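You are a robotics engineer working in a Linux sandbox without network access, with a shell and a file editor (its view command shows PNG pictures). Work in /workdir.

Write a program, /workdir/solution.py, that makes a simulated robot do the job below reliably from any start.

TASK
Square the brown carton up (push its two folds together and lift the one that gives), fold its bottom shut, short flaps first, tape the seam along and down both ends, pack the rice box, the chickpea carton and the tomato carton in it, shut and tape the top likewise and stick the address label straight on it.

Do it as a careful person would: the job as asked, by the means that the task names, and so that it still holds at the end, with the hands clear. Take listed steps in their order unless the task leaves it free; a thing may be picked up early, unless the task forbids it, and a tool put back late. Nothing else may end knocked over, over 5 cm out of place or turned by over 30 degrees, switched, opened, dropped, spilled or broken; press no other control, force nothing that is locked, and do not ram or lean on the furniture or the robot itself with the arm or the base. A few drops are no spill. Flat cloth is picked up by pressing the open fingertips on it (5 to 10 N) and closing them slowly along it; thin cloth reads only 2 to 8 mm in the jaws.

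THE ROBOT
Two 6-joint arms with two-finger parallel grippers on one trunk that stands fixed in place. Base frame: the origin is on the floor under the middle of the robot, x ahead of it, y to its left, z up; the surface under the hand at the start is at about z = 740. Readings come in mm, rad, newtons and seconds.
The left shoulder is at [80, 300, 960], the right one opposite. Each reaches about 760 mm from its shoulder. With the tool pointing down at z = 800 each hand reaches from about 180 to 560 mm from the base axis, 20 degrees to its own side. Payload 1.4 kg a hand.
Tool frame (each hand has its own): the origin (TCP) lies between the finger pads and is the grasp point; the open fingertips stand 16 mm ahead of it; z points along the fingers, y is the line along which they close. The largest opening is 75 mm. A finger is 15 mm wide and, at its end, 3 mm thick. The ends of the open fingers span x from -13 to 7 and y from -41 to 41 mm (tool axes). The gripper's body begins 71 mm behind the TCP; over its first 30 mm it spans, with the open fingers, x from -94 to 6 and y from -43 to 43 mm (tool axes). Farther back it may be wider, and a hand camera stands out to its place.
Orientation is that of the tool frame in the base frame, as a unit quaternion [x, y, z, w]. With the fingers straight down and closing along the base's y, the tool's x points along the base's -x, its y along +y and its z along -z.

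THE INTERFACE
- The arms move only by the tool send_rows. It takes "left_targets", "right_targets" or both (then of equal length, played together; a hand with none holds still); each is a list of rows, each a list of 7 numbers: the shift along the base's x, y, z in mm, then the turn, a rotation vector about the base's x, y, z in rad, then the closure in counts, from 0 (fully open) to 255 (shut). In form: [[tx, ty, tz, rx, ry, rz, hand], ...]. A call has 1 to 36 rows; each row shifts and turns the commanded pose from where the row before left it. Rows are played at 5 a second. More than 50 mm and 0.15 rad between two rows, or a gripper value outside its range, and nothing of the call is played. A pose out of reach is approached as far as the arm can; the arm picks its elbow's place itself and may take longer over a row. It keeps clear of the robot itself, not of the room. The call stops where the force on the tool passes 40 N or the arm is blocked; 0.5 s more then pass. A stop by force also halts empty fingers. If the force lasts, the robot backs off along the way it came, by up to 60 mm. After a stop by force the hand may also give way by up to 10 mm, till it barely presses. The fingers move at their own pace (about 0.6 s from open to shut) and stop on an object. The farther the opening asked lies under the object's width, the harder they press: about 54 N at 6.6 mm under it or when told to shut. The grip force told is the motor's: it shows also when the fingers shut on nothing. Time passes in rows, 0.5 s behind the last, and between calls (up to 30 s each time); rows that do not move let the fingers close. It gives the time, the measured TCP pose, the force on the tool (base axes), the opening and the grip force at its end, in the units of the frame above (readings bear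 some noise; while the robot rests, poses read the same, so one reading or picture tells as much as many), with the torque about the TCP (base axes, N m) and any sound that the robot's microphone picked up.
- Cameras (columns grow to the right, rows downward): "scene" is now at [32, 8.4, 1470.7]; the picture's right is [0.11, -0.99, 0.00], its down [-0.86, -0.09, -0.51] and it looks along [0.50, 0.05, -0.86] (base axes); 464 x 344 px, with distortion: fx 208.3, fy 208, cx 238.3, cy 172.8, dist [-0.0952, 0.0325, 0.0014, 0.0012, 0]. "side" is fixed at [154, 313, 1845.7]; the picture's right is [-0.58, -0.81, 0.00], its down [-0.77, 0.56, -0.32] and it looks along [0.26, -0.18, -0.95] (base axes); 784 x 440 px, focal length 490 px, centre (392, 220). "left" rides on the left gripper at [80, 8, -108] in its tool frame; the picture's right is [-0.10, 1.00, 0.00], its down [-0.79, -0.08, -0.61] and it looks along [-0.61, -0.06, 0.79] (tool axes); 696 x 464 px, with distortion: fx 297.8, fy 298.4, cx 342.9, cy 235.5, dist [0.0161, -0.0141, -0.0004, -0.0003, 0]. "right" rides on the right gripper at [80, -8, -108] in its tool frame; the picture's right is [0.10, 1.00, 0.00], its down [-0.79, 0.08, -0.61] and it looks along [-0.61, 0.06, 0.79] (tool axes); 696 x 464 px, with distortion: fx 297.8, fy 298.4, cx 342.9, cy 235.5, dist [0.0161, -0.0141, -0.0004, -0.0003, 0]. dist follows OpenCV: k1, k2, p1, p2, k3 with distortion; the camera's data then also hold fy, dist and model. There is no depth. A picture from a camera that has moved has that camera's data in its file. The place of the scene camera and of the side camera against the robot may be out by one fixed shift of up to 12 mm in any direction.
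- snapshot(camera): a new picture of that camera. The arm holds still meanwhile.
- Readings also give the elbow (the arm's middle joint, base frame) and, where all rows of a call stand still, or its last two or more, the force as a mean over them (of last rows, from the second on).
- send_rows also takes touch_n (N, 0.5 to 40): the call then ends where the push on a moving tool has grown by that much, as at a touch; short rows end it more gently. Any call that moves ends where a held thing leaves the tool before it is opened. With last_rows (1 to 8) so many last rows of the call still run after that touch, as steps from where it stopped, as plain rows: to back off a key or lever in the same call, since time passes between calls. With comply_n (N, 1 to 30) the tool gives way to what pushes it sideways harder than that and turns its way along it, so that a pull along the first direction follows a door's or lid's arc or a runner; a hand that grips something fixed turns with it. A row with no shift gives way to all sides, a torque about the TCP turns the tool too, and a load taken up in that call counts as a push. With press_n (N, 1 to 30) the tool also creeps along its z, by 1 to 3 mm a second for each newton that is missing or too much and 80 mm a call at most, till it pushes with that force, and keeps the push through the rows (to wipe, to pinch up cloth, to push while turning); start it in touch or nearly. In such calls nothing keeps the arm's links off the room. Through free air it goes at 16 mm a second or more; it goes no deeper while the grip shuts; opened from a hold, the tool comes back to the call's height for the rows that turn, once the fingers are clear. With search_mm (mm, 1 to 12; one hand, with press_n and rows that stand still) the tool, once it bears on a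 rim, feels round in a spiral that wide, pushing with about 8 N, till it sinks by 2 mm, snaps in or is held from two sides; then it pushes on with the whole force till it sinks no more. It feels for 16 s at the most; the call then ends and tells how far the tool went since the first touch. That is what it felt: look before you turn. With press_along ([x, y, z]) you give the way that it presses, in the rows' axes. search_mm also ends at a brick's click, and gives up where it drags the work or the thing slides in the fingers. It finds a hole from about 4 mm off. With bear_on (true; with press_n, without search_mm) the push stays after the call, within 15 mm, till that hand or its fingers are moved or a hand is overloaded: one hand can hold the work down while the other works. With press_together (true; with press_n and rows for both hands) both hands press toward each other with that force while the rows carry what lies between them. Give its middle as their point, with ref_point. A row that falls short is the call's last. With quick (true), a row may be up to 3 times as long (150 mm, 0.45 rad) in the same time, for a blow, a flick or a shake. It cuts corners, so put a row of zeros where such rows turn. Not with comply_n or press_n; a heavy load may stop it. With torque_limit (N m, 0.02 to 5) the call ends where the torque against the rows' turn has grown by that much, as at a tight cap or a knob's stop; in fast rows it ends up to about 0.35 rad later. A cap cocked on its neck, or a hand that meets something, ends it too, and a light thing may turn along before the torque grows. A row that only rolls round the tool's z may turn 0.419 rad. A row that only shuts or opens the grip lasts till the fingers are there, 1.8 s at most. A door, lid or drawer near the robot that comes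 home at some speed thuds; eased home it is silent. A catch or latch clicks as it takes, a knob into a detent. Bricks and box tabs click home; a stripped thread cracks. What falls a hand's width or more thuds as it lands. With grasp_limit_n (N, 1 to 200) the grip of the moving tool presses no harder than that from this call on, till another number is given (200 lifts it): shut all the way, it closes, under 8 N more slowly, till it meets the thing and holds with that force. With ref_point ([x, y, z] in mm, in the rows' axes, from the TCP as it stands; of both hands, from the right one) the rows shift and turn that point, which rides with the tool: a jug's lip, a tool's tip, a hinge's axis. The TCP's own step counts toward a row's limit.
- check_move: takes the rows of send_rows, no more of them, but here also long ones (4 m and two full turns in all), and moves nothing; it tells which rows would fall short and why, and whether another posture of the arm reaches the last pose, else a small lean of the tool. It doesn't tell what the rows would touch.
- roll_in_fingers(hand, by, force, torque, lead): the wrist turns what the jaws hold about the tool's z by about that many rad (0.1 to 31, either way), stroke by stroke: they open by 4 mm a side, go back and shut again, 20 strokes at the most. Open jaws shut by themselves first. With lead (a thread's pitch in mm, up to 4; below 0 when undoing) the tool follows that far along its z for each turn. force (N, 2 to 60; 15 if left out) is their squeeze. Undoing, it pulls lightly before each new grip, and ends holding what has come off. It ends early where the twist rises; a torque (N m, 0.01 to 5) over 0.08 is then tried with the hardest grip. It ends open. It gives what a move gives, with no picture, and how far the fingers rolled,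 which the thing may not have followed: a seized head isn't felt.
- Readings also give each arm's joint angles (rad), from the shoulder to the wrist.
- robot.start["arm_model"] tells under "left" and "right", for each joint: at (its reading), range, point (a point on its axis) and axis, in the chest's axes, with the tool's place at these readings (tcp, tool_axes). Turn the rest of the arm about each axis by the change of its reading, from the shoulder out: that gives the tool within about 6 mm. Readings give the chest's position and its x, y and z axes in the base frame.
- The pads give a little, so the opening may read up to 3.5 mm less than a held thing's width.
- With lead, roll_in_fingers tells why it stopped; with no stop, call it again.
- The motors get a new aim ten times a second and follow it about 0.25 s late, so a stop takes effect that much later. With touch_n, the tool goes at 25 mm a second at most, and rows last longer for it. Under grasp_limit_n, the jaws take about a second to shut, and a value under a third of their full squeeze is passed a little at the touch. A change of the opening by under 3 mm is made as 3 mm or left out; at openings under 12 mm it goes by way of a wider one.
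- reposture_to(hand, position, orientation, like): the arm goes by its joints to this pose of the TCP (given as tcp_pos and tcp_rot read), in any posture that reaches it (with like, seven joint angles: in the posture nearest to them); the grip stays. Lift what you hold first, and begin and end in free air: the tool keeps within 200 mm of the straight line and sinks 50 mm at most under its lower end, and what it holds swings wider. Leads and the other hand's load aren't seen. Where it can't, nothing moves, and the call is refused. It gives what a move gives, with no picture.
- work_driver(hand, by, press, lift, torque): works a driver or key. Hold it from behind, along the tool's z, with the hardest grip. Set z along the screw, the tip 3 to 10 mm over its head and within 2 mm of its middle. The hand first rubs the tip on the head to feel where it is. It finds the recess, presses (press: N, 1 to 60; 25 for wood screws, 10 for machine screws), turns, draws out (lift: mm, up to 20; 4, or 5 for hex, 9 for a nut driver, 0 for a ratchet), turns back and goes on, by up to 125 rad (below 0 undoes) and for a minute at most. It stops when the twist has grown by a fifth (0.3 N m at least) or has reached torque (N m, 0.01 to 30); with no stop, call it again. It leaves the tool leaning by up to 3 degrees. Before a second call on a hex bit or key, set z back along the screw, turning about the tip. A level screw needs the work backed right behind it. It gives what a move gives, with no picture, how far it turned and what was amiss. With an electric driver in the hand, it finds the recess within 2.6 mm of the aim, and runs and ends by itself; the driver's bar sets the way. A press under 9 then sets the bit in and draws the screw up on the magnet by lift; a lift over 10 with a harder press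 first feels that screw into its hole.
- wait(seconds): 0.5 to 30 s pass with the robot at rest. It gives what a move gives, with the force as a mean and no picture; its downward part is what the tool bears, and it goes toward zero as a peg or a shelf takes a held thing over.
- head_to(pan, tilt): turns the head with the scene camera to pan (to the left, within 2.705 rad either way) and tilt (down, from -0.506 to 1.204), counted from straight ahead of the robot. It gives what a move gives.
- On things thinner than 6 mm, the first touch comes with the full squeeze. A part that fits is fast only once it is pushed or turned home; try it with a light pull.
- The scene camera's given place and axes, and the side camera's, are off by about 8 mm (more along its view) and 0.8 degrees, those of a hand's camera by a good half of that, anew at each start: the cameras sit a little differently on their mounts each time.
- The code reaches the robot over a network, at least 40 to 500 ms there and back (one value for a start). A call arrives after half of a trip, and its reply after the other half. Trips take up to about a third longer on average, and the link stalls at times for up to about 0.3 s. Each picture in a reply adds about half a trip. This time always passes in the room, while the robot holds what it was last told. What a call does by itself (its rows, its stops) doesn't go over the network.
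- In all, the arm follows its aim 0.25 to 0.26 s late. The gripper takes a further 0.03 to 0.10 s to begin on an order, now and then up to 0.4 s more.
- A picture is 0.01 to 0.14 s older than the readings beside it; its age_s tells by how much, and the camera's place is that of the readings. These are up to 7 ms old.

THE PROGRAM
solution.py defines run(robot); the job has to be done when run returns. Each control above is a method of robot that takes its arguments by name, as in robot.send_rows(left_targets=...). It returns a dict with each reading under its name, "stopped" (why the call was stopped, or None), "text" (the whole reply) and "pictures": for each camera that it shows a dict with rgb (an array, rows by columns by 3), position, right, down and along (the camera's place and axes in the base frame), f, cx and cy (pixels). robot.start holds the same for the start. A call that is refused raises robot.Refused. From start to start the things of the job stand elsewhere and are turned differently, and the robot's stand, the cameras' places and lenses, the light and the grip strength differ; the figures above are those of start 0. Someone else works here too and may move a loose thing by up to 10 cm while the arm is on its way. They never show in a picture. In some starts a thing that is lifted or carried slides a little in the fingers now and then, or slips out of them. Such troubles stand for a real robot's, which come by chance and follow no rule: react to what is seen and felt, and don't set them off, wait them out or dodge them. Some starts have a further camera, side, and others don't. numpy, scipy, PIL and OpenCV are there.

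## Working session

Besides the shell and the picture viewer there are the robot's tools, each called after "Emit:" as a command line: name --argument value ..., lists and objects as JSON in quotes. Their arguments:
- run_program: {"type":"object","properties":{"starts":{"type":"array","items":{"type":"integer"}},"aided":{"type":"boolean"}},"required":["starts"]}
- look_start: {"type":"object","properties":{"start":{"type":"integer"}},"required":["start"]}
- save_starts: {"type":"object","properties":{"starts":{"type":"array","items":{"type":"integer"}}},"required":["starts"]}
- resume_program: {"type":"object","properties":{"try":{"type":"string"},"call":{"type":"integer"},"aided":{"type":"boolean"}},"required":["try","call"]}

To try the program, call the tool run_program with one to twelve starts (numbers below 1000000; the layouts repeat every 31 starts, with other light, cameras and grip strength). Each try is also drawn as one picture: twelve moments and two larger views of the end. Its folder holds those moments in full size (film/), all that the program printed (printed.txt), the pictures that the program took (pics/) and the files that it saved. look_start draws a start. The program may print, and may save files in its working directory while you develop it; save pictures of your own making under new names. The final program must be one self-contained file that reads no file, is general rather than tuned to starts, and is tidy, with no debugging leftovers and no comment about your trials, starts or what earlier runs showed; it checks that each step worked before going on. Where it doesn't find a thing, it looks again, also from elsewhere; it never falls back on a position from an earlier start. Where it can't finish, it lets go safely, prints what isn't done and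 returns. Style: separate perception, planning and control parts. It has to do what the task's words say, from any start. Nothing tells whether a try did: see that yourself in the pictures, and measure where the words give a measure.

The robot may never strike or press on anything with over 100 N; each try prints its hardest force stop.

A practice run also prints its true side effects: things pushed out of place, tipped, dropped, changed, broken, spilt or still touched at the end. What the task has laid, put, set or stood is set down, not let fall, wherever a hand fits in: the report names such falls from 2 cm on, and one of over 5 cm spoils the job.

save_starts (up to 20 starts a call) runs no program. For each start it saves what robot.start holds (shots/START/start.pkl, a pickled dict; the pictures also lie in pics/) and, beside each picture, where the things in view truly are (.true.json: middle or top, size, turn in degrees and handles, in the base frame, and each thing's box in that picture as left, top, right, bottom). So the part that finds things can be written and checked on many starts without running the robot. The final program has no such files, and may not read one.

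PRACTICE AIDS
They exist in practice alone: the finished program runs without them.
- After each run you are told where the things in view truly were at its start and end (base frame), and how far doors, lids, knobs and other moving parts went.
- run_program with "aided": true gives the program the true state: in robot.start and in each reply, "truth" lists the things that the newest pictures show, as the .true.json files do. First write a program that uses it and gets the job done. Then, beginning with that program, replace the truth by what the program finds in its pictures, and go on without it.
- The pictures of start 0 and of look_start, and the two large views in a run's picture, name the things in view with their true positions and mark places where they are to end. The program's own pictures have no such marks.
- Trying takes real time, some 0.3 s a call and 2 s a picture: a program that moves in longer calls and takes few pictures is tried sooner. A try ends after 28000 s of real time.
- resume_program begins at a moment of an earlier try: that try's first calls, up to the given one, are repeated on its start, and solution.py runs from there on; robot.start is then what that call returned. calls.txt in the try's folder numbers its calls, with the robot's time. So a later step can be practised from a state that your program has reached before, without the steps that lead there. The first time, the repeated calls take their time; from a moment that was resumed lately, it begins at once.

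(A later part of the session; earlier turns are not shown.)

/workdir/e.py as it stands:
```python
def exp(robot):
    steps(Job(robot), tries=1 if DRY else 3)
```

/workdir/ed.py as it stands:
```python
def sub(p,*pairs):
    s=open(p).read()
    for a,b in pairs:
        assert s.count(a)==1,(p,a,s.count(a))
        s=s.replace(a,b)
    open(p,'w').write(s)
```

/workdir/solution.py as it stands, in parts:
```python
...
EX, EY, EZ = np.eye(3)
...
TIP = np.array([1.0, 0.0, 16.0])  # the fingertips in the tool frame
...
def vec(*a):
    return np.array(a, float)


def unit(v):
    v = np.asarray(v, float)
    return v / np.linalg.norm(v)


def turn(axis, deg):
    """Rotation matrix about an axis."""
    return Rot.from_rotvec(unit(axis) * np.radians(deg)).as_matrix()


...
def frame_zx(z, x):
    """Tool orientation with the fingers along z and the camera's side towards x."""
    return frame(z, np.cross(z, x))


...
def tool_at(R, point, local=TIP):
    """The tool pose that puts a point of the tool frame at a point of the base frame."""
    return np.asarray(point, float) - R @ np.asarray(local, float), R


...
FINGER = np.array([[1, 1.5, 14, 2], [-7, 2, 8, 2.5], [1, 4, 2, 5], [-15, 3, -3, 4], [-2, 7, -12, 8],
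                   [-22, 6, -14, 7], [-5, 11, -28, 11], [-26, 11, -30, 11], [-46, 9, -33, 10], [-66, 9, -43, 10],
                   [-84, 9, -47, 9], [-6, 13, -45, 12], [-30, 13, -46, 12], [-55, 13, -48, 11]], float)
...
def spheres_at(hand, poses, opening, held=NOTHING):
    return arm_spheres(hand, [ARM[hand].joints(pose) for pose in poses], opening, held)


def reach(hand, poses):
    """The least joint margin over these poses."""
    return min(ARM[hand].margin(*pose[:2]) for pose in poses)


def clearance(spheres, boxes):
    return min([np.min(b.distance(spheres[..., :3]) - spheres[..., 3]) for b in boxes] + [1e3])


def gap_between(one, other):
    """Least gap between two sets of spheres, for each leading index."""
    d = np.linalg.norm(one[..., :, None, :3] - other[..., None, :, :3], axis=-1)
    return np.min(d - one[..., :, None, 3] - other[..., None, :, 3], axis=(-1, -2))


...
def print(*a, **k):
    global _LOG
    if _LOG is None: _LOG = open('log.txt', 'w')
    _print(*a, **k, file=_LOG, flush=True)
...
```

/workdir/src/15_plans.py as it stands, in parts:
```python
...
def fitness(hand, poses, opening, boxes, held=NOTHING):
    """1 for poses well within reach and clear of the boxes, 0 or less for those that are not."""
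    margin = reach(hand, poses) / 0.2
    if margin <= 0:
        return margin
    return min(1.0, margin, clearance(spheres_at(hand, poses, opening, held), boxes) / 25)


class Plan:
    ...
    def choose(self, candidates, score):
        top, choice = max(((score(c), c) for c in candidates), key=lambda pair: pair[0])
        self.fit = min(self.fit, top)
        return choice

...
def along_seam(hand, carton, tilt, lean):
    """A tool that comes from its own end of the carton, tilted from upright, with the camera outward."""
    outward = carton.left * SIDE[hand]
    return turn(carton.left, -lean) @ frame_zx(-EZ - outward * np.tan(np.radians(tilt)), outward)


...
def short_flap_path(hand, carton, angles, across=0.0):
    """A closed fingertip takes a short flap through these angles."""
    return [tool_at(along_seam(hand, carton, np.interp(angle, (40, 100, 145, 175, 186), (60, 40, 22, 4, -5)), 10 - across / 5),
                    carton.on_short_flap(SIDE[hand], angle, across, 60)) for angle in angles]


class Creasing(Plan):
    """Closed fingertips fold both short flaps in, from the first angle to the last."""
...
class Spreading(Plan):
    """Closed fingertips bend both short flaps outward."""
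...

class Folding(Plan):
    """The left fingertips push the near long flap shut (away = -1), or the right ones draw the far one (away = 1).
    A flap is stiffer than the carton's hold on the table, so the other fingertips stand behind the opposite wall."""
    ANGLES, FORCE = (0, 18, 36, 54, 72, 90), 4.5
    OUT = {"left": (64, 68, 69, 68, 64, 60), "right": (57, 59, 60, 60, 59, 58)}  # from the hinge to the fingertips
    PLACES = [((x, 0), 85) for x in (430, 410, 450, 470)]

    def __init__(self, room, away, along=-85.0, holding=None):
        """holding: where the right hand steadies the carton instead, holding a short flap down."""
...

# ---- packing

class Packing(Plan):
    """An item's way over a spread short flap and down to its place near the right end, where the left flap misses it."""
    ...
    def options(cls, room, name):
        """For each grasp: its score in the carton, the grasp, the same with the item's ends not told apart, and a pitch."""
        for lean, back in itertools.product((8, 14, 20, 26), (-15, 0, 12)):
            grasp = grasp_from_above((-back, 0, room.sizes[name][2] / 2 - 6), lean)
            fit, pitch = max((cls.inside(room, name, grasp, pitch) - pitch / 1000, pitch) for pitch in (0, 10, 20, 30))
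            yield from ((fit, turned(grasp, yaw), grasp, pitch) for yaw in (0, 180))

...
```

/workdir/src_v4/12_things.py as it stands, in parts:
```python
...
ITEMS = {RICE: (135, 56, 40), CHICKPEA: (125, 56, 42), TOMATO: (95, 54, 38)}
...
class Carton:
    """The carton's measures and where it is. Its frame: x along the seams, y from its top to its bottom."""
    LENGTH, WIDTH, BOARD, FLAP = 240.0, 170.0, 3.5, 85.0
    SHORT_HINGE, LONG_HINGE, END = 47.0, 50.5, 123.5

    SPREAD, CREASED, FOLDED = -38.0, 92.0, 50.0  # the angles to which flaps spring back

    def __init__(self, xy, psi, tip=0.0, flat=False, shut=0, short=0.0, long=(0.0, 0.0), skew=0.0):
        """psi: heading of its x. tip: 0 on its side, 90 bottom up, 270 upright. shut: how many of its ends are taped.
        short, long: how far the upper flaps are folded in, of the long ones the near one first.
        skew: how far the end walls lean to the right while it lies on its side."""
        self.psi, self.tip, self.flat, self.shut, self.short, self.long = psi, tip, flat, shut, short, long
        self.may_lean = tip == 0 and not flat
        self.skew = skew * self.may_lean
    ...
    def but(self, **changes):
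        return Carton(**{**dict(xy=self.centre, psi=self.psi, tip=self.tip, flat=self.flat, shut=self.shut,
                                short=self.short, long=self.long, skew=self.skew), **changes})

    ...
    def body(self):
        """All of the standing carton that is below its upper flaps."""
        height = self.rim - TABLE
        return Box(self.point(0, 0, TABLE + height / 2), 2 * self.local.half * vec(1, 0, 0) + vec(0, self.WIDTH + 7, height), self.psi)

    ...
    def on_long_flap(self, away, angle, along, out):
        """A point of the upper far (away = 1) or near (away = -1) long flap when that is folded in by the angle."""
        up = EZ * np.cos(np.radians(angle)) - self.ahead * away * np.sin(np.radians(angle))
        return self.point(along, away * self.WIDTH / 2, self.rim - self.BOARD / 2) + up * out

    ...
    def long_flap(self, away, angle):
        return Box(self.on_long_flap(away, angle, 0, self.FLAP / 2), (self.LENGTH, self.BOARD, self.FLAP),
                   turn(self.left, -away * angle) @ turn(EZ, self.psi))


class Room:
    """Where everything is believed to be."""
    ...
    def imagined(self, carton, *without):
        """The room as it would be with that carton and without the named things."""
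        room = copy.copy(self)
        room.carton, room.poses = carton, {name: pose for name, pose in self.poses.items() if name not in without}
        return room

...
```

```bash
cd /workdir; for s in 144 126 129 148 124; do echo "== $s"; awk '/^=== MARK/{k=$5} k==5' runs/068_start$s/log.txt | grep -E "given|peek|C=|!!!|plan" | sed -E 's/ +/ /g; s/(btf|ftf|ltf|rtf|bw|lw|rw|lbf|rbf)=-?[0-9]+ ?//g; s/tilt 90//; s/\([^)]*\) //g; s/(given -?[0-9]+)\.[0-9]*/\1/; s/ERR.*miss [0-9]+//' | head -26 | tr '\n' '|'; echo; done
```

```text
== 144
 plan Folding 0.57| given 0| peek [23.7 34.1] -17.1 tilt 109 bbf=-1 fbf=1 | given 6| peek [36.3 77.6] -33.7 tilt 108 bbf=-1 fbf=7 | given 10| peek [42. 84.3] -36.6 tilt 110 bbf=-1 fbf=19 | peek [48.1 86. ] -36.0 tilt 104 bbf=-1 fbf=28 |!!! Failure('a long flap is not under the fingertips')| plan Folding 0.57| C=None tip 90 [281.1 146.9] 87.2  bbf=0 fbf=7 | C=None tip 90 [265.4 146.3] 96.3  bbf=0 fbf=7 |!!! Failure('the carton is not to be seen')| plan Folding 0.57| C=None tip 90 [277.6 147.5] 87.2  bbf=0 fbf=7 | C=None tip 90 [276.3 147.6] 87.1  bbf=0 fbf=7 |!!! Failure('the carton is not to be seen')|!!! ; J.persist(step, tries)| H, plan = self.hands, self.approach(lambda: Folding(self.room, away))|
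== 126
 plan Folding 0.57| given 0| peek [21.2 38.8] -18.1 tilt 95 bbf=-1 fbf=12 | given 6| peek [22.6 47.4] -20.4 tilt 93 bbf=-1 fbf=51 | given 9| peek [41.5 82.4] -36.2  bbf=-1 fbf=31 | peek [50.9 90.6] -37.4  bbf=-1 fbf=24 |!!! Failure('a long flap is not under the fingertips')| plan Folding 0.57| C=0 tip 90 [547.7 38.5] 42.6 | plan Folding 0.93| given 0| peek [-2.8 -0.5] -0.1 tilt 91 bbf=-1 fbf=29 | given 2| peek [-3.2 4.6] -1.2  bbf=-1 fbf=59 | given 3| peek [-3.5 9.4] -1.3  bbf=-1 fbf=90 | peek [-3.2 4.6] -1.2  bbf=-1 fbf=90 | C=0 tip 90 [550. 33.5] 40.6 | plan Folding 0.93| given 0| peek [ -5.2 -12.2] -0.6 tilt 86 bbf=4 fbf=51 | given -8| peek [ 1.2 -26.1] 2.6 tilt 88 bbf=11 fbf=51 | given -17|
== 129
 plan Folding 0.82| given 0| peek [17.6 29.4] -14.8 tilt 108 bbf=0 fbf=1 | given 16| peek [17.6 51.4] -17.9 tilt 106 bbf=0 fbf=7 | given 29| peek [10.5 73.5] -19.5 tilt 103 bbf=0 fbf=22 | peek [10.2 79.6] -18.0 tilt 99 bbf=0 fbf=18 |!!! Failure('a long flap is not under the fingertips')| plan Folding 0.82| C=0 tip 90 [514.1 42.4] 61.5 | plan Folding 0.93| given 0| peek [ 6.3 15.6] -7.6 tilt 93 bbf=0 fbf=19 | given 10| peek [ 5.7 23.1] -7.6  bbf=0 fbf=66 | given 15| peek [ 4.7 31.5] -7.6  bbf=0 fbf=90 | peek [ 4.8 31. ] -7.7  bbf=0 fbf=90 | C=0 tip 90 [534. 43.1] 51.1 |!!! Failure('the carton has slid away')| plan Folding 0.93| given 0| peek [-3.9 -7. ] -1.0  bbf=0 fbf=51 | given -0| peek [-3.9 -7. ] -1.0  bbf=0 fbf=71 |
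== 148
 plan Folding 0.56| given 0| peek [15.9 13.4] -15.2 tilt 105 bbf=0 fbf=9 | given 9| peek [35.5 75.3] -39.2 tilt 103 bbf=0 fbf=13 | given 5| peek [35.8 75.3] -39.2 tilt 101 bbf=0 fbf=25 | peek [41.7 92.6] -44.1  bbf=0 fbf=10 |!!! Failure('a long flap is not under the fingertips')| plan Folding 0.56| C=0 tip 90 [536.4 44.1] 48.1 | plan Folding 0.93| given 0| peek [-4.7 1. ] -0.7 tilt 92 bbf=0 fbf=22 | given 5| peek [-4.1 12.5] -4.3  bbf=0 fbf=54 | given 7| peek [-3.6 9.4] -4.3  bbf=0 fbf=90 | peek [-3.4 9.1] -4.3  bbf=0 fbf=90 | C=0 tip 90 [547.6 37.6] 42.6 | plan Folding 0.93| given 0| peek [-12.4 -7.3] -0.5 tilt 86 bbf=8 fbf=50 | given -7| peek [ -8. -13.] 0.6 tilt 88 bbf=34 fbf=50 | given -12|
== 124
 plan Folding 0.57| given 0| peek [14.9 22.5] -18.3 tilt 105 bbf=-1 fbf=4 | given 3| peek [65.2 41.4] -46.4  bbf=-1 fbf=2 | given 2| peek [65.2 41.4] -46.4  bbf=-1 fbf=2 | peek [65.2 41.4] -46.4  bbf=-1 fbf=2 |!!! Failure('a long flap is not under the fingertips')| plan Folding 0.57| C=0 tip 90 [422.3 97.8] 52.0  fbf=0 | plan Folding 0.93| given 0| peek [ 9.6 18.8] -11.9 tilt 109 bbf=-1 fbf=5 | given 6| peek [ 5.5 32.9] -9.6 tilt 108 bbf=1 fbf=41 | given 22| peek [ 9.6 13.8] -5.1  bbf=1 fbf=90 | peek [ 9.6 13.8] -5.1  bbf=1 fbf=90 | C=0 tip 90 [437.2 101.4] 44.4  fbf=50 | plan Folding 0.93| given 0| peek [-0.3 -6.8] 0.6 tilt 89 bbf=8 fbf=50 | given -4| peek [ 2.4 -12.8] 1.9  bbf=24 fbf=50 | given -7|
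```

```bash
cd /workdir && awk '/^=== MARK/{k=$5} k==5' runs/068_start144/log.txt | head -12 | sed -E 's/ +/ /g' | cut -c1-200; n=$(awk '/^=== MARK/{k=$5} k==5&&/picture/{print $1}' runs/068_start144/log.txt | head -3 | tr '\n' ' '); python3 - $n <<'EOF'
import cv2,numpy as np,sys
ims=[cv2.resize(cv2.imread('runs/068_start144/p%03d_scene.jpg'%int(n))[20:260,110:390],None,fx=1.7,fy=1.7,interpolation=cv2.INTER_CUBIC) for n in sys.argv[1:]]
cv2.imwrite('v/a.png',np.hstack(ims))
EOF
```

```text
=== MARK 109 step 5 fold the long bottom flaps t 219
 plan Folding 0.57
110 t226.2 | l [304 -80 1001] e[-1.4 0.5 2.3] r[0 -1 0] F[1 -1 0] o0.0 
111 t234.5 | r [555 -122 919] e[-0.5 0. 1.1] r[0 0 0] F[1 0 0] o0.0 
112 picture scene
 moved=False tip 90 [441.5 -7.4] 85.9 (1587 0.49 0.94) (1587 0.49 0.94) ERR [ 2.4 -2.4] -2.2 miss 2 bbf=-1 btf=0 bw=92 fbf=-1 ftf=0 lbf=108 lw=87 rbf=109 rtf=0 rw=87
113 t236.5 | l [322 -81 1001] e[0.4 0.5 -1.1] r[0 0 1] F[0 2 -1] o0.0 | r [527 -121 919] e[-0.2 0. -1.6] r[0 0 0] F[1 0 -1] o0.0 
114 t238.3 | l [374 -81 1005] e[-6.6 0.1 -4.8] r[0 2 -1] F[-3 2 2] o0.2 
 given 0.0
115 picture scene
 peek [23.7 34.1] -17.1 tilt 109 bbf=-1 btf=0 bw=92 fbf=1 ftf=0 lbf=103 lw=87 rbf=103 rtf=0 rw=87
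116 t240.2 | l [407 -81 972] e[-1.3 1.9 -2. ] r[0 1 0] F[-2 2 1] o0.0 
```

View /workdir/v/a.png

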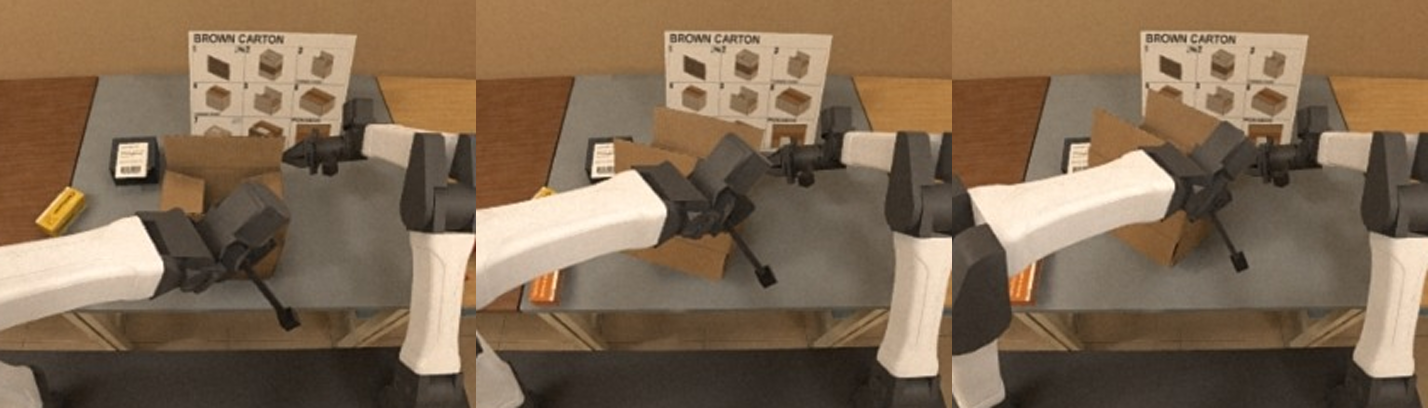

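```bash
cd /workdir; for s in 93 95 98 100 102 106 109 111; do [ -d runs/056_start$s ] && { echo -n "$s: "; awk '/^=== MARK/{k=$5} k==5' runs/056_start$s/log.txt | grep -o -E "(bbf|fbf)=-?[0-9]+|!!! F.*" | tr '\n' ' ' | cut -c1-200; echo; }; done; ls runs | tr '\n' ' ' | cut -c600-
```

```text
93: 
95: bbf=0 fbf=0 bbf=31 fbf=0 

98: bbf=0 fbf=0 bbf=25 fbf=0 

100: bbf=-1 fbf=-1 bbf=25 fbf=0 

102: 
106: 
109: bbf=0 fbf=1 bbf=32 fbf=6 

111: bbf=0 fbf=1 bbf=41 fbf=42 

0 049_start20 050_start20 051_start20 052_start20 053_start20 054_start20 055_start20 056_start100 056_start102 056_start106 056_start109 056_start111 056_start93 056_start95 056_start98 057_start109 058_start111 060_start124 060_start126 060_start129 060_start133 060_start144 060_start148 061_start126 062_start126 063_start124 063_start126 063_start129 063_start133 063_start144 063_start148 064_start133 065_start133 066_start133 067_start133 068_start124 068_start126 068_start129 068_start133 068_start144 068_start148 
```

```bash
cd /workdir && cat > e1.py <<'EOF'
from ed import sub
s=open('src/15_plans.py').read()
a=s.index('class Folding(Plan):'); b=s.index('# ---- packing')
s=s[:a]+'''class Bending(Plan):
    """The left fingers pinch the end of the near (away = -1) or far (away = 1) long flap and turn it about its hinge.
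    Pushed instead, an upright flap would tip the light carton over."""
    opening, ANGLES, DEPTH, OUT = 56.0, (0, 25, 50, 76), 24.0, 58.0

    def __init__(self, room, away):
        self.carton, self.away, boxes = room.carton, away, room.boxes("carton")

        def score(choice):
            self.tilt, self.roll = choice
            return fitness("left", [self.at(a) for a in self.ANGLES] + [self.at(0, 55), self.at(Carton.BENT, 55)],
                           self.opening, boxes) - self.tilt / 300 + self.roll / 50

        score(self.choose(itertools.product((0, 10, 20, 30), (1, -1)), score))
        self.paths = {"left": [self.at(0, 55), self.at(0)]}

    def at(self, angle, back=0.0):
        c = self.carton
        point = c.on_long_flap(self.away, angle, c.LENGTH / 2 - self.DEPTH + back, self.OUT)
        inward = unit(c.on_long_flap(self.away, angle, 0, 0) - c.on_long_flap(self.away, angle, 0, 1))
        return tool_at(frame_zx(inward * np.tan(np.radians(self.tilt)) - c.left, inward * self.roll), point)


class Folding(Plan):
    """The closed left fingertips push a long flap from an angle on till it is shut."""
    FORCE = 4.5

    def __init__(self, room, away, first, along, holding=None):
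        """holding: where the right hand holds a short flap down meanwhile."""
        c = self.carton = room.carton
        self.away, self.angles = away, np.arange(first, 91, 18)
        points = [c.on_long_flap(away, a, along, np.interp(a, (0, 36, 90), (64, 62, 58))) for a in self.angles]
        points = [points[0] - unit(self.push(first)) * gap for gap in (45, 22)] + points + [points[-1] + EZ * 75]
        boxes, opposite = room.boxes("carton"), c.long_flap(-away, c.long[away < 0])

        def path(choice):
            R = along_seam("left", c, choice[0], 0) @ turn(EX, -choice[1]) @ turn(EZ, choice[2])
            return [tool_at(R, point) for point in points]

        def score(choice):
            poses = path(choice)
            margin = reach("left", poses) / 0.3
            if margin <= 0:
                return margin
            s = spheres_at("left", poses, 0)
            palm = s[:, 2 * len(FINGER):]
            gaps = [clearance(s, boxes), clearance(s[2:], [opposite]), clearance(palm, [c.body()]),
                    *[clearance(palm[k], [c.long_flap(away, a)]) for k, a in enumerate(self.angles, 2)]]
            if holding:
                gaps.append(gap_between(s[:6], spheres_at("right", [holding], 0)).min() / 2)
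            return min(1.0, margin, min(gaps) / 25) - 0.3 + 0.3 * poses[0][1][:, 2] @ unit(self.push((first + 90) / 2))

        self.choice = self.choose(itertools.product((15, 30, 45), (-15, 0, 15, 30, 45), (-90, -45, 0, 45, 90)), score)
        poses = path(self.choice)
        self.paths = {"left": poses[:2]}
        self.arc = [pose + ([(self.push(a), TIP)],) for a, pose in zip(self.angles, poses[2:])]

    def push(self, angle):
        return (-self.carton.ahead * self.away * np.cos(np.radians(angle)) - EZ * np.sin(np.radians(angle))) * self.FORCE

    def against(self, pose, force):
        """Waypoints at which the right fingertips, bearing down at a pose, take up the push."""
        return [pose + ([(-self.push(a) * vec(1, 1, 0) - EZ * force, TIP)],) for a in self.angles]


'''+s[b:]
open('src/15_plans.py','w').write(s)
sub('src/12_things.py',('SPREAD, CREASED, FOLDED = -38.0, 92.0, 50.0','SPREAD, CREASED, BENT, FOLDED = -38.0, 92.0, 40.0, 50.0'))
EOF
python3 e1.py; ./mk.sh; cat > t62.py <<'EOF'
import sys,pickle,glob,os,time
os.makedirs('/tmp/dry_t',exist_ok=True); os.chdir('/tmp/dry_t')
exec(open('/workdir/solution.py').read())
import builtins; print=builtins.print
room=Room(); room.edge=228
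def B(c,a):
    p=Bending(room.imagined(c),a); return '%5.2f t%d r%d'%(p.fit,p.tilt,p.roll)
def F(c,*a):
    p=Folding(room.imagined(c),*a); return '%5.2f %s'%(p.fit,p.choice)
for xy,psi in (((462,-112),95.5),((470,-100),92),((490,-90),100),((435,0),90),((435,-40),95)):
    c=Carton(xy,psi,tip=90,short=92); d=c.but(long=(40,40))
    print(xy,psi,B(c,-1),B(c,1),'|',F(d,-1,36,40),F(d,1,36,40))
for xy,psi in (((420,0),90),((450,0),90),((430,-40),90),((430,-40),97),((460,-100),95)):
    c=Carton(xy,psi,tip=270,shut=1,short=92); hold=short_flap_path("right", c, [97], 28)[0]; d=c.but(long=(50,40)); r=room.imagined(c.but(short=-38))
    print(xy,psi,B(c,-1),B(c,1),'|',F(c,-1,0,-25,hold),F(d,1,36,40),'pack',*['%.2f'%max(o[0] for o in Packing.options(r,n)) for n in ITEMS],'%.2f %.2f'%(Spreading(r).fit,Creasing(r, np.linspace(-65, 85, 9), 28).fit))
EOF
python3 t62.py
```

```text
(462, -112) 95.5  1.00 t0 r1  1.00 t0 r1 |  0.99 (15, 30, 45)  0.09 (45, 30, -90)
(470, -100) 92  0.90 t0 r1  0.68 t0 r1 |  0.99 (15, 30, 45)  0.09 (45, 30, -90)
(490, -90) 100  1.00 t0 r1  1.00 t0 r1 |  0.99 (15, 30, 45)  0.09 (45, 30, -90)
(435, 0) 90 -1.45 t10 r-1  0.80 t30 r-1 |  0.99 (15, 30, -45)  0.23 (15, 30, -90)
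(435, -40) 95  0.43 t0 r1  0.95 t20 r1 |  0.99 (15, 30, -45)  0.23 (15, 30, -90)
(420, 0) 90 -0.22 t10 r-1  0.91 t20 r-1 |  0.73 (30, 30, 45)  0.67 (30, 15, -90) pack 1.00 1.00 1.00 1.00 1.00
(450, 0) 90 -0.81 t10 r-1  0.84 t20 r-1 |  0.84 (15, 45, 45)  0.36 (30, 15, -45) pack 0.97 0.89 0.96 1.00 1.00
(430, -40) 90  0.02 t10 r1  0.57 t20 r-1 |  0.84 (15, 45, 45)  0.67 (30, 15, -90) pack 0.99 0.86 1.00 1.00 1.00
(430, -40) 97  0.50 t10 r1 -0.12 t30 r-1 |  0.84 (15, 45, 45)  0.67 (30, 15, -90) pack 0.99 0.89 0.71 1.00 0.21
(460, -100) 95  0.91 t10 r1  0.25 t30 r1 |  0.84 (15, 45, 45)  0.11 (45, 15, -45) pack -0.19 -0.72 0.47 1.00 -0.61
```

```bash
cd /workdir && ls && wc -l src/*.py dev.py e.py
```

```text
__pycache__
dev.py
dry.py
dryall.sh
e.py
e1.py
e_gun.py
ed.py
exp_head.py
kin.py
lg.sh
lib.py
mk.sh
ov.sh
pics
plib.py
ptest.py
rl.sh
runs
shots
show.py
solution.py
src
src_old
src_v2
src_v3
src_v4
start0
t1.py
t10.py
t11.py
t12.py
t13.py
t14.py
t15.py
t16.py
t17.py
t18.py
t19.py
t2.py
t20.py
t21.py
t22.py
t23.py
t24.py
t25.py
t26.py
t27.py
t28.py
t29.py
t3.py
t30.py
t31.py
t32.py
t33.py
t34.py
t35.py
t36.py
t37.py
t38.py
t39.py
t4.py
t40.py
t41.py
t42.py
t43.py
t44.py
t45.py
t46.py
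t47.py
t48.py
t49.py
t5.py
t6.py
t60.py
t61.py
t62.py
t63.py
t64.py
t7.py
t8.py
t9.py
tools_mont.py
v
   133 src/00_base.py
   174 src/05_camera.py
   138 src/10_shapes.py
   163 src/12_things.py
   292 src/14_eyes.py
   607 src/15_plans.py
   165 src/20_control.py
   662 src/30_job.py
    16 src/40_run.py
   149 dev.py
     2 e.py
  2501 total
```

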